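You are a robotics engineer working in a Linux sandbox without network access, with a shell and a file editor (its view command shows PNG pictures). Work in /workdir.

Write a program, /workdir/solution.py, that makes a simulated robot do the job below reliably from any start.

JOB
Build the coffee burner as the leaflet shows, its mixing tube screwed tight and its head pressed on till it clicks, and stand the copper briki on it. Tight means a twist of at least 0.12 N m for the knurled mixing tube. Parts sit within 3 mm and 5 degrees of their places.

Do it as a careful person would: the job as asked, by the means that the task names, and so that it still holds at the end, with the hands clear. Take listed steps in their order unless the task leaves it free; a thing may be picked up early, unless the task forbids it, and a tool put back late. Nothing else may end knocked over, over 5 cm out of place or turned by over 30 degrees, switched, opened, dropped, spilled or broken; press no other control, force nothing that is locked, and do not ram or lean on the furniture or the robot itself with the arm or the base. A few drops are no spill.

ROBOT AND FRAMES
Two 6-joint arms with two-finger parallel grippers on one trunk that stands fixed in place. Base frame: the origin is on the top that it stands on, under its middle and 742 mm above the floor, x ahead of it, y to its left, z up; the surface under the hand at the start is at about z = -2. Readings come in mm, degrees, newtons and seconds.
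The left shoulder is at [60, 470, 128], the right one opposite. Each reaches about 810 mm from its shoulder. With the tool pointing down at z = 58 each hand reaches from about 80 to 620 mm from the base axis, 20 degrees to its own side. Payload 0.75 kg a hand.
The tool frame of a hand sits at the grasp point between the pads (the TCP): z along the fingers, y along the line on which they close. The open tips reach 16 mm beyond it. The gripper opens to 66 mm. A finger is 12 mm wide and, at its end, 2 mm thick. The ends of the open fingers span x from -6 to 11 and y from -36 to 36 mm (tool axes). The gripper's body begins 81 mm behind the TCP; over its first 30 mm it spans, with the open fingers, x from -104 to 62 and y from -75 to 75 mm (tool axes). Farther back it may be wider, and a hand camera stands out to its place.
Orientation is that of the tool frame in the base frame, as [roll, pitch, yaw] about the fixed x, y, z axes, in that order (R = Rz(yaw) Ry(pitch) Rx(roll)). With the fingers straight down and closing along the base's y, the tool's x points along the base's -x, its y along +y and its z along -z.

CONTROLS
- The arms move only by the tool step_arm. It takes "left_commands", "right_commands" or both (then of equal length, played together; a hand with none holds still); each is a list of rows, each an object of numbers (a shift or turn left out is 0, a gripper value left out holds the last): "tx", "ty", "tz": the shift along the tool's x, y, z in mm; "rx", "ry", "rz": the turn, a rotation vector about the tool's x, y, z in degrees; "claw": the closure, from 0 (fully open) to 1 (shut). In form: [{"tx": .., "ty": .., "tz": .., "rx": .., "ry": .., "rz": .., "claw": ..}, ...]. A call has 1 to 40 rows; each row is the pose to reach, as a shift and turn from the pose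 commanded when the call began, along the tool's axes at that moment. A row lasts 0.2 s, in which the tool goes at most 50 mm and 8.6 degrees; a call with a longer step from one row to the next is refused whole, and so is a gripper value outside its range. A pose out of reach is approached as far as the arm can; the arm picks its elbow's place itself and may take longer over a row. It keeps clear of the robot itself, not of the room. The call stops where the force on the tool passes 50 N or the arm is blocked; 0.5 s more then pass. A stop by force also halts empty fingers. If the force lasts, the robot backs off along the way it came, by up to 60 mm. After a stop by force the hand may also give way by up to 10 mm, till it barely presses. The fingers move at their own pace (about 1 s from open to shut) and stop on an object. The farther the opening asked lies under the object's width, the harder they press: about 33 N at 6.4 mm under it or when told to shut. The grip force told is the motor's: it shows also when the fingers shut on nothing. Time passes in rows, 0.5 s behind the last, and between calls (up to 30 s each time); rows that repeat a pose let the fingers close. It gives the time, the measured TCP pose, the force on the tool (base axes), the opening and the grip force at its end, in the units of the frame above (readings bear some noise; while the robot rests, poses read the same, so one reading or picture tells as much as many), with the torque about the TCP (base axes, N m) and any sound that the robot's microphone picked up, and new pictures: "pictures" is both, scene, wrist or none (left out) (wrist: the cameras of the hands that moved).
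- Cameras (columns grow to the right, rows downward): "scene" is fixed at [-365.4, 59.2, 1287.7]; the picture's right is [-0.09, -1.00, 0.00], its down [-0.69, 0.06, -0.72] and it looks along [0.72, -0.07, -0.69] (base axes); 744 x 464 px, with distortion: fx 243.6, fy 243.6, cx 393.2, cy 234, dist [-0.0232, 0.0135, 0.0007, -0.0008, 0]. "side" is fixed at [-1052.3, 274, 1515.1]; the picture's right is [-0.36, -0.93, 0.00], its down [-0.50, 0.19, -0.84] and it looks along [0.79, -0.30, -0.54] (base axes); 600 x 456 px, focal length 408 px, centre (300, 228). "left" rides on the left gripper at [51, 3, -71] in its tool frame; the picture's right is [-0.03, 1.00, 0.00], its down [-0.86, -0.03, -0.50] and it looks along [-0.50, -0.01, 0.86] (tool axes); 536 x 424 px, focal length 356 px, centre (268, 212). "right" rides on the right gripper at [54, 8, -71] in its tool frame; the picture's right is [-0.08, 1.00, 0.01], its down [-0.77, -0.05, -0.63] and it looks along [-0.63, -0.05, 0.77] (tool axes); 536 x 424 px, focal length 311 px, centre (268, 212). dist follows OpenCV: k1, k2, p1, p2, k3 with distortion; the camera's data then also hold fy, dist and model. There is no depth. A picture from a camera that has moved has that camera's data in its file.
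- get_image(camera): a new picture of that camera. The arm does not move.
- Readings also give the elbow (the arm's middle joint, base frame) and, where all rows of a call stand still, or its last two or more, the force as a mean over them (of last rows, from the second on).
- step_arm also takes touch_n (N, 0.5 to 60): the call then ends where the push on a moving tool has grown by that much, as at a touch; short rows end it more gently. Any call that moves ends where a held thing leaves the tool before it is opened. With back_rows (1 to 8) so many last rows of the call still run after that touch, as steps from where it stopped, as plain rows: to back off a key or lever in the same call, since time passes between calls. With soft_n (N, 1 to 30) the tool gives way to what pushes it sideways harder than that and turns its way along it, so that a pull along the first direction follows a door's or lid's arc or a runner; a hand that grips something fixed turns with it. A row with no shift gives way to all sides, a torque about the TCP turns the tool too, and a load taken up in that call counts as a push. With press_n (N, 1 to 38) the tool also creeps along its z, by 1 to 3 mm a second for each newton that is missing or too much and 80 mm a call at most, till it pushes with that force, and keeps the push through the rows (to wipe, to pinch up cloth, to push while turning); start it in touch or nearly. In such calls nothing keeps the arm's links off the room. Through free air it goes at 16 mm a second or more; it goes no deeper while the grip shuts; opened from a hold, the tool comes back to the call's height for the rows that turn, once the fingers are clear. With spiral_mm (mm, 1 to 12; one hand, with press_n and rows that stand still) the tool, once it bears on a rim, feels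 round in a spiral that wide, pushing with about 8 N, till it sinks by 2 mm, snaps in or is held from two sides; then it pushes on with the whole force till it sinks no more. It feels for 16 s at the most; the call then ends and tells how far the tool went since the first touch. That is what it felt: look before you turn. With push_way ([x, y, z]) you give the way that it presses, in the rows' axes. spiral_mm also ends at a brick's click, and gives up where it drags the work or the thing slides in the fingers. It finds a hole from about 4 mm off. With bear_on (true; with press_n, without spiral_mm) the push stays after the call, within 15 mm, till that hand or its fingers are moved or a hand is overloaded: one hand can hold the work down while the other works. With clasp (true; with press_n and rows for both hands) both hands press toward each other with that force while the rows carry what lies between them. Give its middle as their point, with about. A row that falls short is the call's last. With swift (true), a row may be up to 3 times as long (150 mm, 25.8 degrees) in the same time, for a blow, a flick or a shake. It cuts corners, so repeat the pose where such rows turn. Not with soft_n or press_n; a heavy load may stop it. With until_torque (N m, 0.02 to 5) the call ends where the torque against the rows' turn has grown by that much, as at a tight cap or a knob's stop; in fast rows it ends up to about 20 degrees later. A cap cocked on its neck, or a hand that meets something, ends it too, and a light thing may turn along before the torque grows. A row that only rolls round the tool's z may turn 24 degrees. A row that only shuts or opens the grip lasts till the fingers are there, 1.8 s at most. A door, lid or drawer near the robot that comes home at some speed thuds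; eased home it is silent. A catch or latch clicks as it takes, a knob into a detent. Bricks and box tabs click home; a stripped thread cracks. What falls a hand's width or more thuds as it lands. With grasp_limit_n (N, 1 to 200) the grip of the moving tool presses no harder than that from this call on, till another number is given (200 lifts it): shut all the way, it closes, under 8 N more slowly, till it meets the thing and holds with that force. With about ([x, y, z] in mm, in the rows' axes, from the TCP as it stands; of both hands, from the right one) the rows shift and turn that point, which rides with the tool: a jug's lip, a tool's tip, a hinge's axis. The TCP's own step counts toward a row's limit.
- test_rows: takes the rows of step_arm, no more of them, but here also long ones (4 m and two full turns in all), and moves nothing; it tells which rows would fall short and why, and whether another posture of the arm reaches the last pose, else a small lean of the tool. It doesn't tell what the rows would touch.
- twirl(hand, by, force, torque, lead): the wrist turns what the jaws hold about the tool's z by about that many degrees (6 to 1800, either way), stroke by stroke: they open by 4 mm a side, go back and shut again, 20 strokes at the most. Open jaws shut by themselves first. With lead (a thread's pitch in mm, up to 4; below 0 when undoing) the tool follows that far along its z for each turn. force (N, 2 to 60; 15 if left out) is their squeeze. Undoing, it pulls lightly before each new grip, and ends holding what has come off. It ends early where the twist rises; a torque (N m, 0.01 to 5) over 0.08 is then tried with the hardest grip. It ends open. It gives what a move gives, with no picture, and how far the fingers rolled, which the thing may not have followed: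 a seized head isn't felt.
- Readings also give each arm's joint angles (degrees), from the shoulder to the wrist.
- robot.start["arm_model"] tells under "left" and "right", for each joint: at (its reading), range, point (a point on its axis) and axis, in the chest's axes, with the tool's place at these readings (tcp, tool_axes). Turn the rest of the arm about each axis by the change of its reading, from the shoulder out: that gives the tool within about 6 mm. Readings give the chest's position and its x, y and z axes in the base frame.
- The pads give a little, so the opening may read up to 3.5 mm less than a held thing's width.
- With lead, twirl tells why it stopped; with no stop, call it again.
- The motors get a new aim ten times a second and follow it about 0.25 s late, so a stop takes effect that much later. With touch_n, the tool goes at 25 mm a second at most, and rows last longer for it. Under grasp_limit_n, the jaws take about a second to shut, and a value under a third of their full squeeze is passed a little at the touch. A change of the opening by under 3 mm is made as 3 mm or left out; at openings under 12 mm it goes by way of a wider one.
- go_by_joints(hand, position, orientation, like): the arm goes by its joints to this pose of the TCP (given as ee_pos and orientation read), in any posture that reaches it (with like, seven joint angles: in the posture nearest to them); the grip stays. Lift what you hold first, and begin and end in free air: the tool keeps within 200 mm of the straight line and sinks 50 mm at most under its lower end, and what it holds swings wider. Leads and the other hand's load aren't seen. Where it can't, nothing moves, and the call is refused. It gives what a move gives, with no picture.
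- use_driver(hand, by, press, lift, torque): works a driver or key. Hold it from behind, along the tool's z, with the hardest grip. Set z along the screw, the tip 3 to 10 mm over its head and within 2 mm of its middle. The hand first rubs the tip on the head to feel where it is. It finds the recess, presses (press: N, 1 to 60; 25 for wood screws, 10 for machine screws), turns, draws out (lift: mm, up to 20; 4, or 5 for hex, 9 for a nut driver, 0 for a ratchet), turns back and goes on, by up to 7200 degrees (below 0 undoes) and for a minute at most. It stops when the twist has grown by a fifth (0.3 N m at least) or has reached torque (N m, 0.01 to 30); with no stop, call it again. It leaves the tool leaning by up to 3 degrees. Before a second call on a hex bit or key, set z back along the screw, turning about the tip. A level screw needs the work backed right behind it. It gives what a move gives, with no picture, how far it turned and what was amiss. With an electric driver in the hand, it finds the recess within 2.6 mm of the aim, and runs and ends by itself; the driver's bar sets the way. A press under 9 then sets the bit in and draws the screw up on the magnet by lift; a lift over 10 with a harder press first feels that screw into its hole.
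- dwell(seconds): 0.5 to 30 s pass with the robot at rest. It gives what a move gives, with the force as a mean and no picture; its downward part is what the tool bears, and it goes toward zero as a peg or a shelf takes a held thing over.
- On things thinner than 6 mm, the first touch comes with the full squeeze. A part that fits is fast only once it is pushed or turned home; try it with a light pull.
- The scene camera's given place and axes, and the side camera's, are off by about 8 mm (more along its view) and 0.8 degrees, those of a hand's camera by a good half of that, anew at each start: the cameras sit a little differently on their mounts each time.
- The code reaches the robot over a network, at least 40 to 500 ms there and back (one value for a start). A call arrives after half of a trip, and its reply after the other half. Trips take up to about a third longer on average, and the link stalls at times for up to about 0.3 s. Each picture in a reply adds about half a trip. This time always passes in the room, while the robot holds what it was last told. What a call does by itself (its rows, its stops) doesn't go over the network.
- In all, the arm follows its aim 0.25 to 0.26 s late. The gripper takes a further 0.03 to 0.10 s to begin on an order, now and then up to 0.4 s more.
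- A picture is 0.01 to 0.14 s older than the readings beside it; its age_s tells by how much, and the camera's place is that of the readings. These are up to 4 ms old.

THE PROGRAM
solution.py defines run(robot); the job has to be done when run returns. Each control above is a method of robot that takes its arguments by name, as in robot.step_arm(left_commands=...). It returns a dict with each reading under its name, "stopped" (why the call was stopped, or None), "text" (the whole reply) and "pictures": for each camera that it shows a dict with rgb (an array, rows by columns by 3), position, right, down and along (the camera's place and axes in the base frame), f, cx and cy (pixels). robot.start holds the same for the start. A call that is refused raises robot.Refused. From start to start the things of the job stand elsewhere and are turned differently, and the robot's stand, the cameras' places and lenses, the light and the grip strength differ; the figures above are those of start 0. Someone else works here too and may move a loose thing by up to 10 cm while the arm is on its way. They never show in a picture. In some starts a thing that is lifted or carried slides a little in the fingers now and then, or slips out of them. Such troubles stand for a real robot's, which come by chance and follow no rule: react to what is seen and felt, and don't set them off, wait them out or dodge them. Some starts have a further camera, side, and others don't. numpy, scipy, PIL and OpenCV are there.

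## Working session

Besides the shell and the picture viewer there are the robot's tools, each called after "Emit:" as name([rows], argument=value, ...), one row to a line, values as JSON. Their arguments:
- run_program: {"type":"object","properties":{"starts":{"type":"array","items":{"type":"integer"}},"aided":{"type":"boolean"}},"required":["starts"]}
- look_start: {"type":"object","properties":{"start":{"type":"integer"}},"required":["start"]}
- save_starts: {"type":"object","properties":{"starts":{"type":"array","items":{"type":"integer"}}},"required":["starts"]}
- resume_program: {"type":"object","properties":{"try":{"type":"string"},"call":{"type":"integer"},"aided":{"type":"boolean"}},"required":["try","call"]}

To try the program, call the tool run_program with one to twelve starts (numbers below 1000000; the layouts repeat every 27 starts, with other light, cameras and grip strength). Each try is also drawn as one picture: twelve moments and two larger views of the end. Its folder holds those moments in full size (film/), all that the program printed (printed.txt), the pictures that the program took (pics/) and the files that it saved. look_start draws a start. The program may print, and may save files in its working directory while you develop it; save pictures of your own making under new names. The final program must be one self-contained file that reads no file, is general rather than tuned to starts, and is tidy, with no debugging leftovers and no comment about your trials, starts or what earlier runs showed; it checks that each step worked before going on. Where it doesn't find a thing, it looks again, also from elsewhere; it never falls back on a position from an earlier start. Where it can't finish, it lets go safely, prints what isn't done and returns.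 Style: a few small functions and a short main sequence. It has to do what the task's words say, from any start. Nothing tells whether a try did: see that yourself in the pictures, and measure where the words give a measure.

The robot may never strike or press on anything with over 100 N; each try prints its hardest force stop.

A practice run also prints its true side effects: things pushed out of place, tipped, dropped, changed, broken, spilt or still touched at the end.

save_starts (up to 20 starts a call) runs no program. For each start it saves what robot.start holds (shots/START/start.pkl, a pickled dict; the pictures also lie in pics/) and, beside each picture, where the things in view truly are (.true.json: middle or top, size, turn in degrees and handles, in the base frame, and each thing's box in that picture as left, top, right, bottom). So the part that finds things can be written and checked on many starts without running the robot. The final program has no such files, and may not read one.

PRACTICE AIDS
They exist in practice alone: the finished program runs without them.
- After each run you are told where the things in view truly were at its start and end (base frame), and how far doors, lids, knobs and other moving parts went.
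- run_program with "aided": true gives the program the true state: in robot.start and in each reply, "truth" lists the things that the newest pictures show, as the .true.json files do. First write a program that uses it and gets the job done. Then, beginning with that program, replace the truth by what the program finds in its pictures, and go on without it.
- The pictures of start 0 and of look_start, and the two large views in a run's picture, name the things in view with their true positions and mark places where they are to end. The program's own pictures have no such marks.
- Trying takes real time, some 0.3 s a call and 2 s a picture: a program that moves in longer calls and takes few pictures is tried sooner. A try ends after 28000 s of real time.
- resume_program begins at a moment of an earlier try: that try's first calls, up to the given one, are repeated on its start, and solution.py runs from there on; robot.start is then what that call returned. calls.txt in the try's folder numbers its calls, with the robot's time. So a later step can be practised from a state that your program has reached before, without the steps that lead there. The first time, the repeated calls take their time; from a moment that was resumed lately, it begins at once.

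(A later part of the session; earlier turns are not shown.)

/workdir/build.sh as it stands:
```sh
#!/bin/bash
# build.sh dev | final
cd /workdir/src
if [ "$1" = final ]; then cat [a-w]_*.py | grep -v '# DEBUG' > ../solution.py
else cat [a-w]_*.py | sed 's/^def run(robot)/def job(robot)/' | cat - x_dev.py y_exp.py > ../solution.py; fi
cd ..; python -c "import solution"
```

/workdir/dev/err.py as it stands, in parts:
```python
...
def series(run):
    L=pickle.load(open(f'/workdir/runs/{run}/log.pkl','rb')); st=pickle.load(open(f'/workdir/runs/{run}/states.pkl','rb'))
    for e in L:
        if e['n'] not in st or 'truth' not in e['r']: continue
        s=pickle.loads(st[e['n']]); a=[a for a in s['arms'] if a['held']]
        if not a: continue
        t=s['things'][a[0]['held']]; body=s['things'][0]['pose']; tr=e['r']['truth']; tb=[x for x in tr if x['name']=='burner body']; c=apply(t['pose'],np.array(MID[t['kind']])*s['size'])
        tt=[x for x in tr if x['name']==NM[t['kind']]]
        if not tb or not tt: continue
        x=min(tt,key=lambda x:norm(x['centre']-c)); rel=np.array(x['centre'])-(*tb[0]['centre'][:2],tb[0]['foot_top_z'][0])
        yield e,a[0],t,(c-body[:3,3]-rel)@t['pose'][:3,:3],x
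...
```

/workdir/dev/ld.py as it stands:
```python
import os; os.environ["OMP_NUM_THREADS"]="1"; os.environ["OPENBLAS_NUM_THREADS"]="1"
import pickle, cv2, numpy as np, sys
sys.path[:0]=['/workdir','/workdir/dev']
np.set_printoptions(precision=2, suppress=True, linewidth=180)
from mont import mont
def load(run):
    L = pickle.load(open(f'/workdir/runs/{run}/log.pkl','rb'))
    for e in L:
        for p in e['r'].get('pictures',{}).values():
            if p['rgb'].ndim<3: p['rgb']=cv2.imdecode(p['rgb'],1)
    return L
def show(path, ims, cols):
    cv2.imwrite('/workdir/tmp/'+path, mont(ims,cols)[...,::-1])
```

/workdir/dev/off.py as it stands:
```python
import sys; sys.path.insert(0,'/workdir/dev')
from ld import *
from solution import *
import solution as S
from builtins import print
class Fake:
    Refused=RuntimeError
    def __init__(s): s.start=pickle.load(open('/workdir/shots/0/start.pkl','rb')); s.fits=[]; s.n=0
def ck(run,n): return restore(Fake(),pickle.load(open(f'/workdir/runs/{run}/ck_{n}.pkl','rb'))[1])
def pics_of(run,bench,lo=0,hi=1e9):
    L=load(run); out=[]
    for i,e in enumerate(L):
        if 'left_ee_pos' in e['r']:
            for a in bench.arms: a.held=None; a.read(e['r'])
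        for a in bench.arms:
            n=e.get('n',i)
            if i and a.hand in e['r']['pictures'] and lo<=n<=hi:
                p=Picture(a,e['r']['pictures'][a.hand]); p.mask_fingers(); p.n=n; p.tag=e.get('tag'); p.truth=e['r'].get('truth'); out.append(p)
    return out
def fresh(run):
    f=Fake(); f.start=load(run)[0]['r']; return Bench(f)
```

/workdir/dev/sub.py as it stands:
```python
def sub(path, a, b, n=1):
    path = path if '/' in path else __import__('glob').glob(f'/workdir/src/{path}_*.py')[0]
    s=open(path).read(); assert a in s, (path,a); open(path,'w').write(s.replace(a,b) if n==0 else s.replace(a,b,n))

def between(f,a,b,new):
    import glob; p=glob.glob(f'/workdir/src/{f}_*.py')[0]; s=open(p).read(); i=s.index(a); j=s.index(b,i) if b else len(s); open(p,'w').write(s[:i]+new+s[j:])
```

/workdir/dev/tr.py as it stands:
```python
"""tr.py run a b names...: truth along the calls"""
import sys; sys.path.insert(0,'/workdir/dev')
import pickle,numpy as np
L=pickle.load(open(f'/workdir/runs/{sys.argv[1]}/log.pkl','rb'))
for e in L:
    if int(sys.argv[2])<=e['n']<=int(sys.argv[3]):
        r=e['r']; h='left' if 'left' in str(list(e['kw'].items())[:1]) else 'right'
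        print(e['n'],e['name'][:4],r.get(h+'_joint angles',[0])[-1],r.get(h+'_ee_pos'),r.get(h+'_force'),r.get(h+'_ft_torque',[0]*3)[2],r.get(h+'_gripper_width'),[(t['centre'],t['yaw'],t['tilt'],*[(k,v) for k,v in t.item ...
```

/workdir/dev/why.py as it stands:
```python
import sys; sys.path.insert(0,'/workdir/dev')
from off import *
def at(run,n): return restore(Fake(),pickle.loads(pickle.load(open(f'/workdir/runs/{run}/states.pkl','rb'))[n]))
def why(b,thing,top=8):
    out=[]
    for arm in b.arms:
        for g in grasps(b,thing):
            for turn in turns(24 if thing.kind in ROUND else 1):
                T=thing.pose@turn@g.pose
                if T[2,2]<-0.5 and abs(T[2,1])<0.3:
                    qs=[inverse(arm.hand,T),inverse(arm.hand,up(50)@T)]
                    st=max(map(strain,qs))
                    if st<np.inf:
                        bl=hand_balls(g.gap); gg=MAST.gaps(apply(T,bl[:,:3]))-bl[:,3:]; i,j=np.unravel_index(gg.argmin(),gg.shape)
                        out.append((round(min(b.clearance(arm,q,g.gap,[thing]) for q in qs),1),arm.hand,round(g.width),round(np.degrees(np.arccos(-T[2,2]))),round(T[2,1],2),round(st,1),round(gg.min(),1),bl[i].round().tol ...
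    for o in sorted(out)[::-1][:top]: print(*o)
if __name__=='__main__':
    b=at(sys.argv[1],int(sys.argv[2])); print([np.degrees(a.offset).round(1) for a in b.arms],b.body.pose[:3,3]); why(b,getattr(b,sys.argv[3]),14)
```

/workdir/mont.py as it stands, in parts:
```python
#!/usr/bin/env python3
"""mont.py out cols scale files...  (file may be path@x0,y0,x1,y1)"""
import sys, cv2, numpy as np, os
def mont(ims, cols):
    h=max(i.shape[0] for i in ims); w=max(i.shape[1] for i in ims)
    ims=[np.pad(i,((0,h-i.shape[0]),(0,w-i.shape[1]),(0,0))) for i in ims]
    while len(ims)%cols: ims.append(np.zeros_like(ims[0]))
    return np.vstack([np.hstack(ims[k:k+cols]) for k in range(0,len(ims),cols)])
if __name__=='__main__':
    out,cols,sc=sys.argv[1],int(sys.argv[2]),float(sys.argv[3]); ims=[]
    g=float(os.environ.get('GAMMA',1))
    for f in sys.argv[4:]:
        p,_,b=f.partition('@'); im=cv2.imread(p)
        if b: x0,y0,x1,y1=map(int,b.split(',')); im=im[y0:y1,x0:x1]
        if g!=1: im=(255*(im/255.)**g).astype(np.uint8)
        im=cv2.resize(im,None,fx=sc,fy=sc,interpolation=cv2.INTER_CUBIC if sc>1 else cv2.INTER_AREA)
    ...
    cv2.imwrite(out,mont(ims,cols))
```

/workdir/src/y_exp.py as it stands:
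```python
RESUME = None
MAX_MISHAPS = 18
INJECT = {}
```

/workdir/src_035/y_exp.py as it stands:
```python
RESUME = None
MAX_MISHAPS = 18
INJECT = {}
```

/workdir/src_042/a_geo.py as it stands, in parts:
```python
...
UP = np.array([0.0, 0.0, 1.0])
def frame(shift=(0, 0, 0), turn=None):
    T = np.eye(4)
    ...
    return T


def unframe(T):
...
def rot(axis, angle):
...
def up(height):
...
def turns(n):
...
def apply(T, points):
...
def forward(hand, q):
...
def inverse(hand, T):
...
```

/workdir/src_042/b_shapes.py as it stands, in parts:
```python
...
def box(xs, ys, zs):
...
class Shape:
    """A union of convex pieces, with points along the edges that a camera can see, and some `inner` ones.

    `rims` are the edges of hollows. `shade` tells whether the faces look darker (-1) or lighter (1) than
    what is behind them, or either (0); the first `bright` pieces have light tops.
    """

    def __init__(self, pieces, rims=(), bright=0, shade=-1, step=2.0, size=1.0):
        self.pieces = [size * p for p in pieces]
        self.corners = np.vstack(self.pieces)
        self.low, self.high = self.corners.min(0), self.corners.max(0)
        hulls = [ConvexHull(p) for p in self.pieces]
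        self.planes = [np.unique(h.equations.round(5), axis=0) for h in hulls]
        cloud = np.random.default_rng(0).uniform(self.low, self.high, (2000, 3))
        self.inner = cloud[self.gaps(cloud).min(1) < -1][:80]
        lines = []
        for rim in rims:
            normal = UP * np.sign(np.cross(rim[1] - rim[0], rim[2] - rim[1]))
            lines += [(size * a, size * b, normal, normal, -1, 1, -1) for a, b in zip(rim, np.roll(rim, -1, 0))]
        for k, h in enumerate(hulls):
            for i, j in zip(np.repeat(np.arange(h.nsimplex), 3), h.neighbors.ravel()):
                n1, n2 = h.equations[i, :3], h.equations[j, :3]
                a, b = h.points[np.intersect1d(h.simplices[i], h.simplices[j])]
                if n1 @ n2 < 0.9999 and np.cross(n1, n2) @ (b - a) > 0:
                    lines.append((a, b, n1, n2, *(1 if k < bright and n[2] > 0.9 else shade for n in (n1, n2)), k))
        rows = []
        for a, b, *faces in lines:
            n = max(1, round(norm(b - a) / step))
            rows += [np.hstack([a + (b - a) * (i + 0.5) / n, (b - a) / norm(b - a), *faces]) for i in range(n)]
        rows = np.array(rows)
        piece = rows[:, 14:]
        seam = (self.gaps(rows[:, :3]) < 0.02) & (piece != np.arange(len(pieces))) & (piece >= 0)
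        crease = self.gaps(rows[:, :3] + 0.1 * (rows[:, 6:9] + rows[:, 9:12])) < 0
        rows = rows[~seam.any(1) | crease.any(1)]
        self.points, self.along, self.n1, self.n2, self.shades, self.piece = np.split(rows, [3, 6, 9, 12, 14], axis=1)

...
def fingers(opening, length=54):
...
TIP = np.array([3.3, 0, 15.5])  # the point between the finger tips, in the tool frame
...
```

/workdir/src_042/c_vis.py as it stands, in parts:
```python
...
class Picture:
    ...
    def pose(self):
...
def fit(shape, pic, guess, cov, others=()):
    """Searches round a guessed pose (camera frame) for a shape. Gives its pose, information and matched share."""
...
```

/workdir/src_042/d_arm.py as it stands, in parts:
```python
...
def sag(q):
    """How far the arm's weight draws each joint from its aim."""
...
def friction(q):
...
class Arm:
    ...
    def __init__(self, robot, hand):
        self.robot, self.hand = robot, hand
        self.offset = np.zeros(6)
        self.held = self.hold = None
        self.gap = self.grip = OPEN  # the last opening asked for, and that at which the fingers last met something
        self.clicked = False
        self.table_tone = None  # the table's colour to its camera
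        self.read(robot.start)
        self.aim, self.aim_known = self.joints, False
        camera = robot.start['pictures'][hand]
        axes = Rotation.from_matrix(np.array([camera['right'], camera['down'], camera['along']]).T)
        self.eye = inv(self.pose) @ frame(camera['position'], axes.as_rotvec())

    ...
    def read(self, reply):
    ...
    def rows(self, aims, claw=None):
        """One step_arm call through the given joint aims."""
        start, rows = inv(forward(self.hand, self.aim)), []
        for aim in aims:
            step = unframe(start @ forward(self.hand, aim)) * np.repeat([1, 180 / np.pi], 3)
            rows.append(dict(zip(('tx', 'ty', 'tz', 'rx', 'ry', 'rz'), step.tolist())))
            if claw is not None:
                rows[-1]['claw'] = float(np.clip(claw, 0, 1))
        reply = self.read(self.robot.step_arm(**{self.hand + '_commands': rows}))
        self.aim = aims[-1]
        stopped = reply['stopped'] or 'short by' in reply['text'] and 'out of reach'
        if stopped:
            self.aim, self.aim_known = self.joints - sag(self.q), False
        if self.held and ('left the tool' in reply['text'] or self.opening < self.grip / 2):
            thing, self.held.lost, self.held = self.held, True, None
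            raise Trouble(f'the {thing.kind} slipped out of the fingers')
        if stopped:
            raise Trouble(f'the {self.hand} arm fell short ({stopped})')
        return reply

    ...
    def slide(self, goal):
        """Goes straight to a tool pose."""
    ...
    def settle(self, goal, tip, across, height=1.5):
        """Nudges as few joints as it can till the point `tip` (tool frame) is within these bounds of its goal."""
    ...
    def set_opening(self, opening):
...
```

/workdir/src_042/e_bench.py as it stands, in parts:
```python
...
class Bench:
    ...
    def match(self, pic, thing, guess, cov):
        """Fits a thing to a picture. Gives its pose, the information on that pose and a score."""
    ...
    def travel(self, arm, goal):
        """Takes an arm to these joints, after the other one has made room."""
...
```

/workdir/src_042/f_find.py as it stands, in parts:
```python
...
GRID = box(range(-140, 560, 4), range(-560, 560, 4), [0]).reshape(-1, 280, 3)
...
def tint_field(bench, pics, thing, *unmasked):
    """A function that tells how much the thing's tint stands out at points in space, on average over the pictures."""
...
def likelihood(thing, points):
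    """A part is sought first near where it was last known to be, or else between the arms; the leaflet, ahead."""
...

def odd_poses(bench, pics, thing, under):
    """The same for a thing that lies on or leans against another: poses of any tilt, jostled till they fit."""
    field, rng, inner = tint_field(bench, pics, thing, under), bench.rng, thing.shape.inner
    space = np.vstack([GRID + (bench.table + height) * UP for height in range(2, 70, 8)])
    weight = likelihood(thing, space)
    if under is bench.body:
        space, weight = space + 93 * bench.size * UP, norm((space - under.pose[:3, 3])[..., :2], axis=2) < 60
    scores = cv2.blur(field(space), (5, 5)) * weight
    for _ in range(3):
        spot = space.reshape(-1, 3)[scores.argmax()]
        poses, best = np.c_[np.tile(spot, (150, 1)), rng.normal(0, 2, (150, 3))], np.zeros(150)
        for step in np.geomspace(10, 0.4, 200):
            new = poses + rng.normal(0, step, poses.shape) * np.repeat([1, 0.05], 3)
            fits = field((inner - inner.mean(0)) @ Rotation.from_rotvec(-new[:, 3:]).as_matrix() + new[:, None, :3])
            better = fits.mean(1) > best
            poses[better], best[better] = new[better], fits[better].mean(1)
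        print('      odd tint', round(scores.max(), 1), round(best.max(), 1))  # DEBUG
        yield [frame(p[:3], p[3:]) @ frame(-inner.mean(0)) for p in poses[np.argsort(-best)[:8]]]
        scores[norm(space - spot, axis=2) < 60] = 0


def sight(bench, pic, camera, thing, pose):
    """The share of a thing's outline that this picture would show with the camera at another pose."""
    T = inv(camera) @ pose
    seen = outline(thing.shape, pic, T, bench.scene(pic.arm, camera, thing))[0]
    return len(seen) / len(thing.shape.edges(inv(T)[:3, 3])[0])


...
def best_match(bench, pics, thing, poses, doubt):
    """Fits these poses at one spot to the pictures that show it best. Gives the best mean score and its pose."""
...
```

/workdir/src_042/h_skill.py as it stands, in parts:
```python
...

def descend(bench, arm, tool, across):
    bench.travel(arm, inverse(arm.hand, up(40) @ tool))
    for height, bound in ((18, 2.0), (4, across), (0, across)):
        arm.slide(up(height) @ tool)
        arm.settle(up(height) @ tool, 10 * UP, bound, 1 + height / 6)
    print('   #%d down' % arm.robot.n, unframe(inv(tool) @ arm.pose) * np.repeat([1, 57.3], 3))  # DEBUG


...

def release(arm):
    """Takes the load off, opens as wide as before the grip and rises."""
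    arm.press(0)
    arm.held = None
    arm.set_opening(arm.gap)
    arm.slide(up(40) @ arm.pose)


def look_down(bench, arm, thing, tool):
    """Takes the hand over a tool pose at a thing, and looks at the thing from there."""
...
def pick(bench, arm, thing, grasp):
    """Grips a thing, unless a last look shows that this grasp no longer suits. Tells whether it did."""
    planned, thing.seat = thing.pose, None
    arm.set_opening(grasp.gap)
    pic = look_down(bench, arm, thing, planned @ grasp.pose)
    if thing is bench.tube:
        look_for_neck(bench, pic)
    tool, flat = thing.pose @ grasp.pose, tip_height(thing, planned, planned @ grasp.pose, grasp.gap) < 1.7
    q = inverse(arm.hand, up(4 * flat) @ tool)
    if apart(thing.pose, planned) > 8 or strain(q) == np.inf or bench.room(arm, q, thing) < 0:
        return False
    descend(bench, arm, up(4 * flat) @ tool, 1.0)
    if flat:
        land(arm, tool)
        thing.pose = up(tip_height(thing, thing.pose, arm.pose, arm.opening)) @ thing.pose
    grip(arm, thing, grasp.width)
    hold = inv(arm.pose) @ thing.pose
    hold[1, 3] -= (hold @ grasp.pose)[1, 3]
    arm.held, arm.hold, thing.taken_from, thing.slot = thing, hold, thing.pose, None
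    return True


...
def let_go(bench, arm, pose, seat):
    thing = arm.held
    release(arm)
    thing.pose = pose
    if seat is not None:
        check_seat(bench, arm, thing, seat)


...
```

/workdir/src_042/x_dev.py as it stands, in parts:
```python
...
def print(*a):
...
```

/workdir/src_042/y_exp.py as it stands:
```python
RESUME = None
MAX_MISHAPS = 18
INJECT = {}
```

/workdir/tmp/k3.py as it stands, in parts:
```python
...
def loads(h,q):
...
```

```bash
cd /workdir; cat > dev/lag.py <<'E'
"""lag.py 042_259 a b: joint steps and lags (deg)"""
import sys; sys.path.insert(0,'/workdir/dev')
from off import *
run=sys.argv[1].replace('_','_start'); ST=pickle.load(open(f'/workdir/runs/{run}/states.pkl','rb')); L=pickle.load(open(f'/workdir/runs/{run}/log.pkl','rb'))
for n in range(int(sys.argv[2]),int(sys.argv[3])+1):
    if L[n]['name']!='step_arm': continue
    h=list(L[n]['kw'])[0].split('_')[0]; k=int(h=='right'); a,p=[pickle.loads(ST[m])['arms'][k] for m in (n,n-1)]; q=a['joints']+a['offset']
    print(n,'dq',np.degrees(a['joints']-p['joints'])[:5].round(1),'lag',np.degrees(a['joints']-a['aim']-sag(q))[:5].round(2),forward(h,q)[:3,3].round(1))
print(h,np.degrees(q).round(),'fric',np.degrees(friction(q)),'sag',np.degrees(sag(q)))
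E
python dev/lag.py 042_259 944 966
```

```text
944 dq [ 0.1 -0.2  1.3 -0.1 -1.2] lag [-0.62  0.66 -0.42 -0.29  0.26] [288.7  50.2 276.3]
945 dq [-0.  -1.2  6.3  0.1 -5. ] lag [-0.66  0.7  -0.37 -0.08  0.22] [289.   50.2 253.7]
946 dq [ 0.  0. -0.  0. -0.] lag [-0.65  0.    0.57  0.   -0.  ] [289.   50.2 253.7]
947 dq [ 0.1 -0.  -0.  -0.   0. ] lag [-0.78 -0.01  0.57 -0.02  0.  ] [290.   50.8 253.8]
948 dq [-0.  -0.8  3.9 -0.  -3.4] lag [-0.51  0.39  0.   -0.03 -0.22] [289.9  50.9 240.4]
949 dq [-0.  -0.   0.1  0.2 -0. ] lag [-0.01 -0.02  0.07 -0.5   0.21] [290.3  51.3 240.2]
950 dq [-0.3  0.  -0.1  0.6 -0.4] lag [-0.28  0.02 -0.07 -0.16 -0.1 ] [290.7  49.8 241. ]
951 dq [ 0.  -0.   0.1 -0.6  0.5] lag [-0.77 -0.01  0.06  0.06  0.07] [288.4  50.6 240.1]
952 dq [ 0.3 -0.   0.   0.2 -0.1] lag [-0.8  -0.01  0.01 -0.    0.29] [291.3  51.9 240.3]
953 dq [-0.   0.1  0.4 -0.6 -0.4] lag [-0.49 -0.67 -0.44 -0.1   0.21] [289.6  50.5 236.7]
954 dq [ 0.   0.   0.1 -0.1  0.2] lag [-0.58  0.02  0.11 -0.11  0.21] [288.8  51.3 235.8]
955 dq [ 0.  -0.  -0.   0.5 -0.3] lag [-0.2  -0.   -0.   -0.42  0.18] [290.9  51.2 236.2]
956 dq [-0.  -0.1  0.3  0.3 -0.5] lag [-0.22 -0.13  0.27 -0.13 -0.33] [291.9  50.8 236.1]
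957 dq [-0.   0.  -0.5 -0.1  1. ] lag [-0.74 -0.73  0.96  0.14 -0.05] [290.6  52.5 238.2]
958 dq [-0.2  0.  -0.1  0.7  0. ] lag [-0.22 -0.81  0.9  -0.24  0.  ] [291.3  52.5 238.6]
959 dq [ 0.   0.2 -0.2 -0.   0.1] lag [-0.55 -0.65  1.   -0.    0.08] [291.6  51.9 238.6]
960 dq [-0.  -0.  -0.4 -0.2  0.1] lag [-0.72 -0.04  0.77 -0.2   0.1 ] [291.3  50.9 241. ]
961 dq [ 0.2  0.1 -0.   0.   0.1] lag [-0.77 -0.68  0.42  0.01  0.1 ] [293.1  52.  240. ]
962 dq [-0.  -0.   0.   0.2  0. ] lag [-0.4  -0.01  0.43 -0.18  0.25] [293.7  52.3 240.1]
963 dq [-0.  -0.   0.   0.1 -0.2] lag [-0.4  -0.02  0.43  0.11  0.07] [294.2  51.9 240.3]
964 dq [-0.3  0.2  0.3 -0.1 -0.3] lag [-0.28 -0.99  0.32 -0.1  -0.29] [292.1  50.1 236.7]
965 dq [-0.1  0.   0.   0.2  0. ] lag [-0.13 -0.88  0.01  0.2   0.  ] [291.7  49.9 236.7]
966 dq [-0.   0.  -0.  -0.   0.2] lag [-0.02  0.   -0.02 -0.    0.18] [291.3  50.3 236.7]
left [-65.  18.  65.   9.  88. 143.] fric [0.27 0.65 0.43 0.12 0.13 0.3 ] sag [ 0.    1.06  0.6  -0.05  0.06  0.  ]
```

```bash
cd /workdir; cat > dev/bias.py <<'E'
"""bias.py globs: mean lag beyond friction of joints that moved, by stretch of the run"""
import sys,glob; sys.path.insert(0,'/workdir/dev')
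from off import *
for r in sorted(sum([glob.glob('/workdir/runs/'+g) for g in sys.argv[2:]],[])):
    ST=pickle.load(open(r+'/states.pkl','rb')); A={n:pickle.loads(s)['arms'] for n,s in ST.items()}
    for k in (0,1):
        rows=[]; resets=[]
        for n in sorted(A)[2:]:
            if n-1 not in A: continue
            a,p=A[n][k],A[n-1][k]; q=a['joints']+a['offset']; dq=a['joints']-p['joints']
            if a['aim_known'] and not p['aim_known']: resets.append(n)
            rows.append(np.r_[n,np.where((abs(dq)>0.005)&(abs(dq)<0.2),np.degrees(a['joints']-a['aim']-sag(q)+friction(q)*np.sign(dq)),np.nan)])
        rows=np.array(rows); W=int(sys.argv[1]); o=[]
        for lo in range(0,len(rows),W):
            R=rows[lo:lo+W,1:6]
            if np.isfinite(R).sum(0).min()>3: o.append('%d:'%lo+','.join('%.0f'%(10*x) for x in np.nanmedian(R,0)).replace('-0','0'))
        print(r[-3:],'LR'[k],*o,resets)
E
python dev/bias.py 150 '042_start259' '042_start260'; python dev/bias.py 400 '042_start26[1-5]' '041_start25[0-3]'
```

```text
259 L 0:0,-1,-1,1,1 300:2,-1,2,1,0 450:0,0,-1,1,1 750:-5,-2,3,1,0 900:-5,-1,3,0,0 1050:-5,-1,2,0,1 1200:-5,-1,3,-1,0 1350:-5,-1,3,0,0 1500:-5,-1,3,0,1 1650:-5,0,2,0,2 [4, 403]
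259 R 0:0,0,-2,0,2 450:2,5,-3,5,0 600:1,0,-3,5,1 750:0,-1,1,0,0 [2, 678]
260 L 0:0,-1,1,0,-1 450:-1,-1,0,1,-1 750:2,-1,6,1,-5 900:2,-1,8,1,-5 [4]
260 R 0:0,1,0,0,0 450:1,-1,0,-1,2 600:1,-1,0,0,0 [2, 566]
250 L 0:0,0,-1,0,0 400:-1,0,0,1,1 [4]
250 R 0:0,0,0,1,0 400:-1,0,0,0,0 [2]
251 L 0:0,1,-1,0,1 [4]
251 R 0:-1,0,0,1,0 400:1,0,0,0,-1 [2]
252 L 0:-1,-1,-1,1,0 400:-1,-1,1,2,1 [4]
252 R 0:0,0,0,-1,1 400:0,-1,1,0,-1 [2]
253 L 0:-1,-1,-1,0,0 400:0,0,-2,-1,1 [4]
253 R 0:0,1,0,0,1 400:0,0,0,0,0 [2]
261 L 0:0,0,-1,-1,0 400:-1,0,-2,1,1 800:-3,2,-3,3,1 [4, 446]
261 R 0:0,1,-2,1,0 400:1,0,-2,1,2 800:0,-1,0,-1,0 [2, 686]
262 L 0:0,-1,0,-1,-1 400:-2,0,-1,1,0 [4]
262 R 0:0,1,0,0,1 400:0,0,-1,-1,0 [2, 502]
263 L 0:0,0,0,0,0 400:0,0,-1,1,0 800:-1,0,-1,1,0 [4]
263 R 0:0,0,0,-1,0 400:-1,0,-1,0,2 [2]
264 L 0:0,0,-1,-1,0 400:-1,1,-2,1,2 [4, 106]
264 R 0:0,1,-1,-1,1 400:0,2,-6,-3,3 [2]
265 L 0:0,0,-1,1,0 [4]
265 R 0:0,0,-1,0,1 400:0,-1,-1,0,1 [2]
```

```bash
cd /workdir; python - <<'E'
import sys; sys.path.insert(0,'dev')
from sub import sub, between
sub('h', """    for arm in bench.arms:
        if arm.pose[2, 3] < 250:
""", """    stopped = not all(arm.aim_known for arm in bench.arms)
    for arm in bench.arms:
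        arm.aim_known = not stopped  # a stop resets the commanded poses of both arms
        if arm.pose[2, 3] < 250:
""")
sub('h', "(0 if arm.aim_known else 12, 3)", "(12 * stopped, 3)")
E
grep -n -m1 Mishap runs/042_start263/out.txt; grep -v -e ' land ' -e truth -e 'sunk 0' -e ' tint' -e '!!' runs/042_start263/out.txt | grep -B5 -A4 Mishap | cut -c1-130 | head -50
```

```text
178:Mishap: the fingers did not close on the rest
   seat rest [ 0.42  0.18  0.14 -0.3  -0.01  0.3 ]
== #627 rest cost 12.8 right lean 49 w 14.1 to [140.86 165.7   84.16]
   #632 look rest 0.71 [-0.47 -1.75 -0.69] [-0.19 -0.05 -2.43] 0.86
   #638 down [ 0.07 -0.69 -0.9   0.1   0.1  -0.08]
   #639 grip 0.0 -14.1
Mishap: the fingers did not close on the rest
== #641 rest cost 15.8 right lean 49 w 14.1 to [140.86 165.7   84.16]
   #644 look rest 0.46 [-11.45   6.76  -0.05] [ -0.28  -0.23 -10.28] 0.85
   #646 look rest 0.55 [-9.95  4.79 -0.19] [-0.04 -0.11 -3.67] 0.97
== #646 rest cost 15.8 right lean 49 w 14.1 to [140.86 165.7   84.16]
   #649 look rest 0.52 [-3.93  1.72 -0.74] [-0.21 -0.14 -8.48] 0.85
   #651 look rest 0.71 [-2.1   3.71 -0.94] [-0.04 -0.05 -0.64] 0.98
   #671 down [-0.08 -0.63 -0.87  0.1   0.2  -0.02]
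   #672 grip 0.0 -14.1
Mishap: the fingers did not close on the rest
== #674 rest cost 18.8 right lean 49 w 14.1 to [140.86 165.7   84.16]
   #677 look rest 0.54 [-8.8  -3.74  0.39] [-0.22 -0.21 -5.77] 0.85
   #679 look rest 0.53 [-2.31 -0.94  2.5 ] [-0.5  -0.28 -8.41] 0.93
   #681 look rest 0.76 [-5.63 -0.74 -0.18] [ 0.11 -0.27  5.53] 0.98
   #703 down [ 0.29 -0.44 -0.87  0.02  0.08  0.12]
   #704 grip 0.0 -14.1
Mishap: the fingers did not close on the rest
== #706 rest cost 21.7 right lean 49 w 14.1 to [140.86 165.7   84.16]
   #709 look rest 0.5 [-8.36 -5.04  1.86] [ -0.15  -0.21 -11.01] 0.85
   #711 look rest 0.44 [-3.37 -2.36  2.32] [-0.34 -0.25 -9.99] 0.91
   #713 look rest 0.73 [-8.43 -3.93  1.63] [-0.03 -0.14 -3.32] 0.97
== #713 rest cost 21.8 right lean 49 w 14.1 to [140.86 165.7   84.16]
   #716 look rest 0.54 [-2.7  -1.61 -0.97] [-0.16 -0.13 -7.42] 0.87
   #718 look rest 0.71 [-0.92  0.48 -1.21] [ 0.02 -0.06  0.91] 1.0
   #739 down [ 0.11 -0.5  -0.8   0.04  0.15  0.22]
   #740 grip 0.0 -14.1
Mishap: the fingers did not close on the rest
== #742 rest cost 24.8 right lean 49 w 14.1 to [140.86 165.7   84.16]
   #745 look rest 0.53 [-7.74 -2.66  0.42] [-0.19 -0.2  -7.59] 0.85
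   #747 look rest 0.71 [-5.42 -0.84  0.44] [-0.1  -0.13  3.76] 1
   #756 down [-0.16 -0.39 -0.28  0.18  0.19  0.05]
--
   #780 heard: thud
   #784 look body 0.74 [ 0.14 -0.45 -0.08] [-0.07 -0.03  1.78] 1
   #784 look rest 0.13 [1.25 1.26 1.38] [-2.01  0.18  0.65] 0.95
   #786 look rest 0.21 [-2.75 -3.72 -1.54] [ 3.98 -4.07 -2.27] 0.95
   #788 look rest 0.05 [2.28 0.45 1.09] [-0.51  1.11  0.1 ] 0.72
Mishap: the rest is not seen where it should be
   search rest 0.23 [125.76 167.67  83.92] [-0. -0.  1.]
   search rest 0.06 [ -11.99 -271.58   -2.43] [0.01 0.01 1.  ]
   search rest 0.23 [125.76 167.67  83.92] [-0. -0.  1.]
   search rest 0.84 [ 22.1  270.18  -4.32] [ 0. -1.  0.]
```

```bash
cd /workdir; python dev/tr.py 042_start263 632 640 "pot rest rack" | cut -c1-120; python - <<'E'
import sys; sys.path.insert(0,'dev')
from why import *
b=at('042_start263',638); t=[r for r in b.rests if r.seat is None][0]; a=b.arms[1]
G=inv(t.pose)@a.pose; print(G[:3].round(2), b.size, 'tip',apply(G,TIP), a.opening, t.slot, np.degrees(a.q))
for f in fingers(14): print(apply(G,f)[:4].round(1).tolist())
L=load('042_start263'); 
for n in (632,638,639): print([(x['centre'],x['yaw'],x['tilt']) for x in L[n]['r']['truth'] if x['name']=='pot rest' and x['centre'][2]<60])
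print(apply(t.pose,b.size*np.array([-14.5,0,34.3])), np.degrees(unframe(t.pose)[3:]))
E
python dev/ms.py 042_263:632,644,651
```

```text
632 get_ 0 None None 0 None [([83.0, -239.0, 5.0], -61.0, 0)]
633 step -151.7 [47.7, -263.6, 94.4] [1.8, 4.3, -1.4] 0.11 25.8 [([83.0, -239.0, 5.0], -61.0, 0)]
634 step -154.1 [45.0, -261.2, 77.9] [0.7, 3.7, 11.5] -0.07 26.2 [([83.0, -239.0, 5.0], -61.0, 0)]
635 step -154.0 [45.9, -261.2, 76.2] [1.2, 3.2, 9.5] -0.01 26.2 [([83.0, -240.0, 5.0], -61.0, 0)]
636 step -153.9 [45.8, -264.1, 75.2] [-1.4, -1.5, 10.0] -0.11 26.2 [([83.0, -240.0, 5.0], -61.0, 0)]
637 step -155.4 [47.3, -264.0, 58.8] [0.2, 0.3, 3.0] -0.04 25.8 [([82.0, -240.0, 5.0], -61.0, 0)]
638 step -155.7 [47.4, -263.6, 55.3] [0.5, 1.0, 1.9] 0.01 25.8 [([82.0, -240.0, 5.0], -61.0, 0)]
639 step -155.7 [47.5, -263.4, 54.8] [1.7, 1.7, 1.6] 0.06 0.0 [([78.0, -236.0, 5.0], -65.0, 0)]
640 step -155.7 [47.4, -263.5, 54.8] [1.1, 3.3, -3.1] -0.03 0.0 [([78.0, -236.0, 5.0], -65.0, 0)]
[[-0.    1.   -0.   -0.69]
 [ 0.66 -0.   -0.75 12.22]
 [-0.75 -0.   -0.66 57.2 ]] 1.0068433988813241 tip [-0.72  2.71 44.52] 25.8 [  0.   -54.37   5.03] [  66.2     9.26  130.25   29.28   82.84 -155.  ]
[[6.3, -0.5, 48.2], [7.9, -0.5, 48.2], [6.3, 5.9, 40.8], [7.9, 5.9, 40.8]]
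[[-7.8, -0.5, 48.2], [-9.3, -0.5, 48.2], [-7.8, 5.9, 40.8], [-9.3, 5.9, 40.8]]
[([29.0, -253.0, 34.0], -61.0, 0)]
[([24.0, -253.0, 33.0], -61.0, 7)]
[([20.0, -246.0, 33.0], -65.0, 7)]
[  29.45 -253.19   32.5 ] [ -0.14  -0.15 -63.89]
```

View /workdir/tmp/a.png

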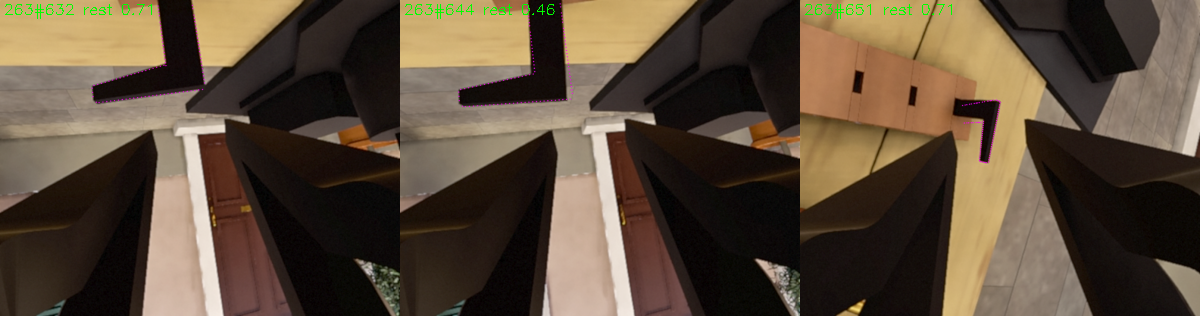

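```bash
cd /workdir; python - <<'E'
import glob,re
for r in sorted(glob.glob('runs/03[3-8]*')+glob.glob('runs/04*')):
    try: s=open(r+'/out.txt').read()
    except: continue
    for part in s.split('== #')[1:]:
        h=part.split('\n')[0]; m=re.match(r'(\d+) rest cost (\S+) (\w+) lean (\d+) w (\S+) to \[(.*)\]',h)
        if m and 10<float(m[5])<20 and 'grip' in part:
            print(r[-3:],m[1],m[2],'lean',m[4],'z',m[6].split()[2],re.findall(r'grip (.*)',part),re.findall(r'seat rest (.*)',part),re.findall(r'Mishap: (.*)|heard: (thud)',part)[:1])
E
```

```text
217 389 23.0 lean 110 z -2.98 ['12.2 -1.2'] [] []
217 413 11.7 lean 49 z 80.9 ['12.2 -1.2'] [] [('the rest slipped out of the fingers', '')]
219 594 34.8 lean 70 z -7.02 ['13.3 -1.2'] [] []
219 618 22.5 lean 90 z -7.02 ['13.3 -1.2'] [] []
219 640 11.8 lean 49 z 83.87 ['13.3 -1.2'] [] [('the rest is not seen where it should be', '')]
223 708 25.5 lean 90 z -0.09 ['12.4 -1.2'] [] []
223 737 12.5 lean 49 z 85.68 ['12.4 -1.2'] [] [('the rest is not seen where it should be', '')]
236 846 16.5 lean 49 z 84.95 ['12.7 -1.4'] ['[-0.15 -1.55 -0.05  0.74 -0.05  0.96]'] []
263 627 12.8 lean 49 z 84.16 ['0.0 -14.1'] [] [('the fingers did not close on the rest', '')]
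263 646 15.8 lean 49 z 84.16 ['0.0 -14.1'] [] [('the fingers did not close on the rest', '')]
263 674 18.8 lean 49 z 84.16 ['0.0 -14.1'] [] [('the fingers did not close on the rest', '')]
263 713 21.8 lean 49 z 84.16 ['0.0 -14.1'] [] [('the fingers did not close on the rest', '')]
263 742 24.8 lean 49 z 84.16 ['12.9 -1.2'] [] [('', 'thud')]
263 827 12.5 lean 49 z 83.92 ['12.9 -1.2'] ['[-0.72  0.06  0.01  0.06 -0.36 -0.07]'] []
```

```bash
cd /workdir; python - <<'E'
import sys; sys.path.insert(0,'dev')
from sub import sub, between
between('h','def descend',"    print('   #%d down'", '''def overhang(thing, tool):
    """How far fingers must draw back before they can rise: at a pot rest's stem, one is under its arm."""
    top = apply(thing.pose, thing.shape.corners)[:, 2].max()
    return 9 if thing.kind == 'rest' and top > apply(tool, TIP)[2] + 20 else 0


def descend(bench, arm, tool, across, back=0):
    clear = tool @ up(-back)
    bench.travel(arm, inverse(arm.hand, up(40) @ clear))
    for goal, bounds in ((up(18) @ clear, (2, 4)), (up(4) @ clear, (across, 1.7)), (tool, (across, 1))):
        arm.slide(goal)
        arm.settle(goal, 10 * UP, *bounds)
''')
sub('h', '''def release(arm):''', '''def release(arm, back=0):''')
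sub('h', '''    arm.set_opening(arm.gap)
    arm.slide(up(40) @ arm.pose)
''', '''    arm.set_opening(arm.gap)
    if back:
        arm.slide(arm.pose @ up(-back))
    arm.slide(up(40) @ arm.pose)
''')
sub('h', "    descend(bench, arm, up(4 * flat) @ tool, 1.0)\n", "    descend(bench, arm, up(4 * flat) @ tool, 1.0, overhang(thing, tool))\n")
sub('h', '''    thing = arm.held
    release(arm)
''', '''    thing = arm.held
    release(arm, overhang(thing, arm.pose))
''')
E
./build.sh; sed -n '/rest slipped/,$p' runs/042_start261/out.txt | grep -v -e ' land ' -e truth -e 'sunk 0' -e ' tint' -e '!!' -e 'search rest 0.[0-3]' -e ' over ' | cut -c1-120 | sed -n '/rest cost inf/,$p' | head -42; ls runs/042_start261/film
```

```text
== #721 rest cost inf left lean 0 w 43.1 to [251.28   1.57  86.71]
== #721 drag rest right [ 5.34 -1.43 63.89] [70.  0.  0.]
   #724 look rest 0.58 [-8.08  0.11  1.17] [-0.27  0.46  9.98] 0.91
   #730 down [ 0.27 -0.31 -0.12  0.19  0.18 -0.24]
Mishap: no grasp suited the rest as it was
   search rest 0.5 [340.04 -63.29  -2.04] [ 0. -1.  0.]
   search rest 0.5 [339.83 -62.96  -2.04] [ 0. -1.  0.]
   search rest 0.46 [335.49 -64.93  -2.04] [ 0. -1.  0.]
   search rest 0.52 [321.11 -64.05  27.78] [ 0.61  0.55 -0.56]
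   search rest 0.52 [320.12 -66.31  31.01] [ 0.6   0.56 -0.58]
== #775 rest cost inf left lean 0 w 43.1 to [251.28   1.57  86.71]
== #775 drag rest right [ 6.97  1.61 27.74] [26.79 64.67  0.  ]
   #777 look rest 0.52 [-0.81 -4.62  1.28] [ 0.85 -1.45  9.88] 1
   #780 look rest 0.43 [-1.4  -3.25  0.62] [0.79 0.16 9.67] 0.98
   #782 look rest 0.32 [ 0.55 -6.48 -0.66] [ 0.97  0.98 15.27] 0.81
Mishap: the rest is not seen where it should be
   search rest 0.54 [317.5  -67.78  27.78] [ 0.61  0.55 -0.56]
   search rest 0.57 [298.26 -10.63  -2.04] [0. 1. 0.]
   search rest 0.44 [261.66  40.95  -2.04] [ 0. -1.  0.]
   search rest 0.52 [299.09 -12.18  -2.04] [0. 1. 0.]
   search rest 0.54 [314.37 -69.23  30.94] [ 0.58  0.56 -0.59]
   search rest 0.55 [309.54 -70.99  37.36] [ 0.41  0.56 -0.72]
== #821 rest cost inf left lean 0 w 43.1 to [251.28   1.57  86.71]
Mishap: the rest is out of reach
   search rest 0.55 [300.62 -12.2   -2.04] [0. 1. 0.]
   search rest 0.54 [327.87 -75.96  -2.04] [ 0. -1.  0.]
   search rest 0.45 [334.63 -63.06  -2.04] [ 0. -1.  0.]
   search rest 0.44 [334.68 -60.49  -2.04] [ 0. -1.  0.]
   search rest 0.59 [321.11 -66.09  29.1 ] [ 0.64  0.55 -0.54]
   search rest 0.58 [317.23 -70.23  32.24] [ 0.6   0.57 -0.56]
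== #857 rest cost inf left lean 0 w 43.1 to [251.28   1.57  86.71]
== #857 drag rest right [0.74 1.95 0.69] [26.79 64.67  0.  ]
   #859 look rest 0.51 [-0.57 -2.55  0.76] [-0.15 -1.28  8.23] 1
   #862 look rest 0.15 [-0.51  0.89 -0.19] [0.18 0.58 8.34] 1
   #864 look rest 0.28 [-1.14 -1.45  0.25] [-0.53 -1.    6.48] 0.88
Mishap: the rest is not seen where it should be
   search rest 0.56 [321.09 -65.84  29.1 ] [ 0.64  0.55 -0.54]
   search rest 0.62 [297.67 -11.11  -2.04] [0. 1. 0.]
   search rest 0.46 [339.28 -48.56  -2.04] [ 0. -1.  0.]
   search rest 0.53 [346.43 -60.76  -2.04] [ 0. -1.  0.]
   search rest 0.59 [319.79 -65.77  30.11] [ 0.53  0.55 -0.64]
   search rest 0.53 [319.04 -67.58  33.95] [ 0.58  0.49 -0.65]
00_0s.png
01_82s.png
02_128s.png
03_218s.png
04_336s.png
05_517s.png
06_709s.png
07_1026s.png
08_1228s.png
09_1509s.png
10_1769s.png
11_2112s.png
```

```bash
cd /workdir; python - <<'E'
import sys; sys.path.insert(0,'dev')
from ld import *
L=load('042_start261'); last=None
for e in L[680:]:
    x=[(x['centre'],x['yaw'],x['tilt']) for x in e['r'].get('truth',[]) if x['name']=='pot rest' and x['centre'][2]<60]
    if x and x!=last: print(e['n'],x); last=x
print([(x['centre'],x['yaw']) for e in L[690:725] for x in e['r'].get('truth',[]) if x['name']=='pot rest rack'][-1])
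E
python dev/ms.py 042_261:724,777,780
```

```text
680 [([303.0, -72.0, 37.0], -77.0, 0)]
681 [([304.0, -72.0, 37.0], -77.0, 0)]
682 [([301.0, -61.0, 15.0], -78.0, 81)]
735 [([297.0, -49.0, 14.0], 20.0, 115)]
1112 [([297.0, -44.0, 15.0], 16.0, 109)]
1113 [([301.0, -46.0, 2.0], 48.0, 87)]
1114 [([301.0, -46.0, 0.0], 48.0, 90)]
([254.0, -100.0, 8.0], -78.0)
```

View /workdir/tmp/a.png

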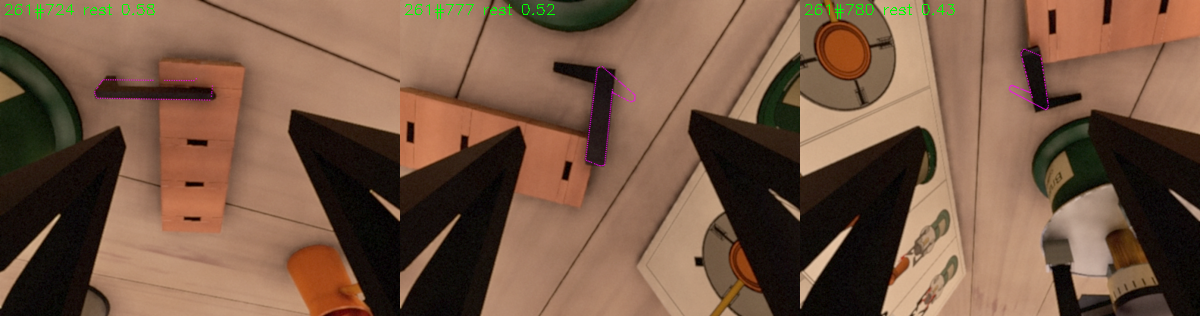

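```bash
cd /workdir; cat > dev/odd.py <<'E'
import sys; sys.path.insert(0,'/workdir/dev')
from why import *
from sh import show
run='042_start261'; L=load(run)
pn=[e['n'] for e in L if 738<e['n']<790 and e['name']=='get_image'][:16]
b=at(run,pn[-1]-1); P=pics_of(run,b,pn[0],pn[-1]); t=[r for r in b.rests if r.lost][0]
field=tint_field(b,P,t,b.rack); poses=next(odd_poses(b,P,t,b.rack))
for p in poses[:8]: print(p[:3,3],p[:3,2],p[:3,0],field(apply(p,t.shape.inner)[None]).mean().round(1))
for flip in (np.eye(4),up(68.6)@rot('x',np.pi)):
    print([int(field(apply(poses[0]@flip@s,t.shape.inner)[None]).mean()) for s in turns(16)])
    print([round(best_match(b,P,t,[poses[0]@flip@s],5)[0],2).item() for s in turns(16)])
ims=[]
for z in (2,10,20,30):
    g=box(np.arange(240,380,0.5),np.arange(-120,20,0.5),[z+b.table]).reshape(280,280,3); ims.append(np.dstack([(field(g)*2).clip(0,255).astype(np.uint8)]*3))
show('a.png',ims,4)
E
python dev/odd.py 2>&1 | tail -14
```

```text
      odd tint 88.8 105.5
[316.91 -68.7   30.28] [-0.14  0.8  -0.59] [-0.74  0.31  0.6 ] 105.5
[318.13 -68.48  29.85] [-0.19  0.81 -0.56] [-0.78  0.22  0.59] 105.4
[317.5  -68.16  30.48] [-0.18  0.8  -0.57] [-0.78  0.24  0.58] 105.4
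[317.66 -68.51  30.02] [-0.19  0.81 -0.56] [-0.77  0.22  0.59] 105.4
[316.97 -66.09  27.62] [-0.16  0.8  -0.57] [-0.78  0.25  0.58] 105.4
[316.86 -65.12  26.93] [-0.11  0.79 -0.6 ] [-0.73  0.35  0.59] 105.4
[312.19  -4.14 -22.97] [ 0.08 -0.79  0.61] [ 0.76 -0.35 -0.55] 105.4
[317.88 -65.78  26.28] [-0.15  0.8  -0.58] [-0.77  0.27  0.58] 105.4
[105, 102, 95, 90, 89, 91, 99, 101, 99, 97, 93, 89, 87, 89, 94, 101]
[0.49, 0.48, 0.47, 0.46, 0.38, 0.67, 0.63, 0.36, 0.35, 0.39, 0.39, 0.36, 0.36, 0.41, 0.43, 0.39]
[98, 96, 92, 87, 85, 87, 93, 98, 103, 101, 93, 88, 85, 87, 92, 96]
[0.36, 0.36, 0.4, 0.39, 0.35, 0.32, 0.34, 0.34, 0.38, 0.38, 0.48, 0.43, 0.52, 0.55, 0.55, 0.48]
```

View /workdir/tmp/a.png

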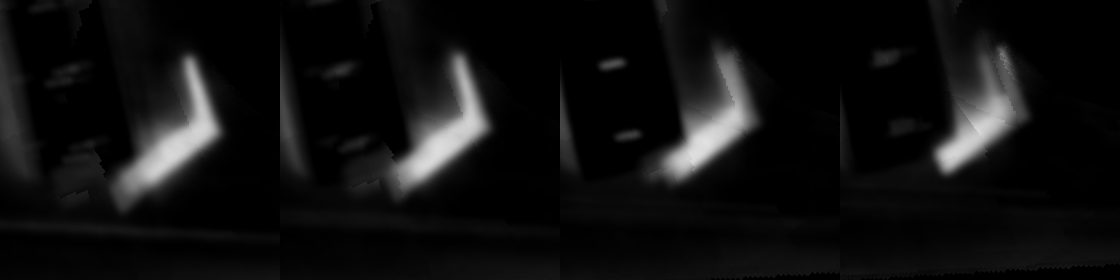

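```bash
cd /workdir; python - <<'E'
import sys; sys.path.insert(0,'dev')
from sub import sub, between
sub('b', '''        cloud = np.random.default_rng(0).uniform(self.low, self.high, (2000, 3))
        self.inner = cloud[self.gaps(cloud).min(1) < -1][:80]
''', '''        cloud = np.random.default_rng(0).uniform(self.low, self.high, (2000, 3))
        gaps = self.gaps(cloud).min(1)
        self.inner, self.outer = cloud[gaps < -1][:80], cloud[gaps > 4][:30]
''')
sub('b', "can see, and some `inner` ones.", "can see, and `inner` and `outer` ones.")
between('f', 'def odd_poses', 'def sight', '''def odd_poses(bench, pics, thing, under):
    """The same for a thing that lies on or leans against another: poses of any tilt, jostled till they fit."""
    field, rng, inner, outer = tint_field(bench, pics, thing, under), bench.rng, thing.shape.inner, thing.shape.outer
    cloud = np.vstack([inner, outer]) - inner.mean(0)
    space = np.vstack([GRID + (bench.table + height) * UP for height in range(2, 70, 8)])
    weight = likelihood(thing, space)
    if under is bench.body:
        space, weight = space + 93 * bench.size * UP, norm((space - under.pose[:3, 3])[..., :2], axis=2) < 60
    scores = cv2.blur(field(space), (5, 5)) * weight
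    for _ in range(3):
        spot = space.reshape(-1, 3)[scores.argmax()]
        poses, best = np.c_[np.tile(spot, (150, 1)), rng.normal(0, 2, (150, 3))], np.zeros(150)
        for step in np.geomspace(10, 0.4, 200):
            new = poses + rng.normal(0, step, poses.shape) * np.repeat([1, 0.05], 3)
            points = cloud @ Rotation.from_rotvec(-new[:, 3:]).as_matrix() + new[:, None, :3]
            inside, outside = np.split(field(points), [len(inner)], axis=1)
            fits = (inside * (points[:, :len(inner), 2] > bench.table - 2)).mean(1) - outside.mean(1) / 4
            poses[fits > best], best = new[fits > best], np.maximum(fits, best)
        print('      odd tint', round(scores.max(), 1), round(best.max(), 1))  # DEBUG
        yield [frame(p[:3], p[3:]) @ frame(-inner.mean(0)) for p in poses[np.argsort(-best)[:32:4]]]
        scores[norm(space - spot, axis=2) < 60] = 0


''')
E
./build.sh; for f in runs/03[0-8]*/out.txt runs/04*/out.txt; do awk -v f=${f:5:12} '/!! #/{n=$2} /odd tint/{if(n!=l){printf "%s:%s ",f,n; l=n}}' $f; done; echo; timeout 550 python dev/refind.py 042_261:682,737,782
```

```text
031_start215:#256 031_start215:#315 032_start214:#372 032_start216:#605 033_start218:#377 033_start219:#437 033_start219:#741 033_start219:#790 033_start219:#838 033_start219:#937 033_start219:#1083 033_start219:#1131 033_start219:#1180 036_start236:#630 036_start236:#921 036_start236:#966 036_start236:#1057 042_start260:#562 042_start261:#682 042_start261:#736 042_start261:#782 042_start261:#821 042_start261:#864 042_start261:#903 042_start261:#946 042_start261:#994 042_start261:#1032 042_start261:#1068 
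261 682 rest d11 z7 0.08/0.27/0.12/0.41/0.46/0.21/0.74/0.69/0.22/0.31/0.25/0.28 73s
261 737 rest d3 z12 0.22/0.16/0.16/0.5/0.5/0.46/0.82 46s
261 782 rest d1 z15 0.54/0.19/0.17/0.57/0.44/0.52/0.5/0.68/0.24/0.3/0.27/0.22 74s
```

```bash
cd /workdir; (timeout 570 python dev/refind.py 033_218:377 033_219:437,741 032_214:372 > tmp/r1.txt 2>&1 &) ; timeout 570 python dev/refind.py 036_236:630 042_260:562 042_261:903,1032 2>&1 | tail -5; sleep 20; tail -5 tmp/r1.txt; sed -n '/!! #1068/,$p' runs/042_start261/out.txt | grep -v -e ' land ' -e truth -e 'sunk 0' -e ' tint' -e '!!' -e 'search rest 0.[0-4]' -e ' over ' | cut -c1-120 | tail -12
```

```text
236 630 rest d9 z81 0.78/0.12/0.07/0.19/0.14/0.16/0.12/0.43/0.42/0.4/0.18/0.47/0.35/0.81 68s
260 562 rack d8 z1 rest d6 z0 0.71/0.22/0.1/0.15/0.16/0.16/0.34/0.16/0.35/0.62/0.58/0.22/0.23/0.32/0.16 103s
261 903 rest d6 z12 0.51/0.19/0.15/0.52/0.44/0.52/0.75/0.35/0.26/0.32/0.26/0.22 80s
261 1032 rest d4 z12 0.55/0.14/0.13/0.6/0.41/0.55/0.74/0.65/0.41/0.33/0.28/0.21 78s
218 377 rest d2 z9 0.64/0.48/0.56/0.24/0.15/0.08/0.29/0.43/0.42/0.88 48s
219 437 rest d6 z5 0.7/0.35/0.52/0.19/0.27/0.06/0.17/0.33/0.5/0.52/0.92 59s
219 741 rest d5 z87 0.0/0.0/0.19/0.15/0.17/0.33/0.09/0.38/0.38/0.23/0.65/0.54/0.28 96s
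214 372 rest d3 z2 0.73/0.17/0.17/0.08/0.13/0.06/0.12/0.32/0.33/0.36/0.91 50s
   search rest 0.58 [300.55 -10.43 -21.41] [0.2  0.49 0.85]
== #1104 rest cost inf left lean 0 w 43.1 to [251.28   1.57  86.71]
== #1104 drag rest right [-1.34  3.8  60.99] [26.79 64.67  0.  ]
   #1107 look rest 0.18 [-4.2  -2.05  0.52] [ -0.03  -0.   -15.09] 1
   #1109 look rest 0.58 [-0.12 -1.03  0.53] [ -0.01   0.   -16.61] 1
   #1146 down [  2.1   -2.39 -11.26   0.83   0.39  -0.22]
Mishap: no grasp suited the rest as it was
   search rest 0.82 [284.38 -10.43  -1.5 ] [-0.  1.  0.]
== #1188 rest cost inf left lean 0 w 43.1 to [251.28   1.57  86.71]
Mishap: the rest is out of reach
Not done: fit pot rest 4, find the knob, stand the briki on
calls 1190 cpu 650
```

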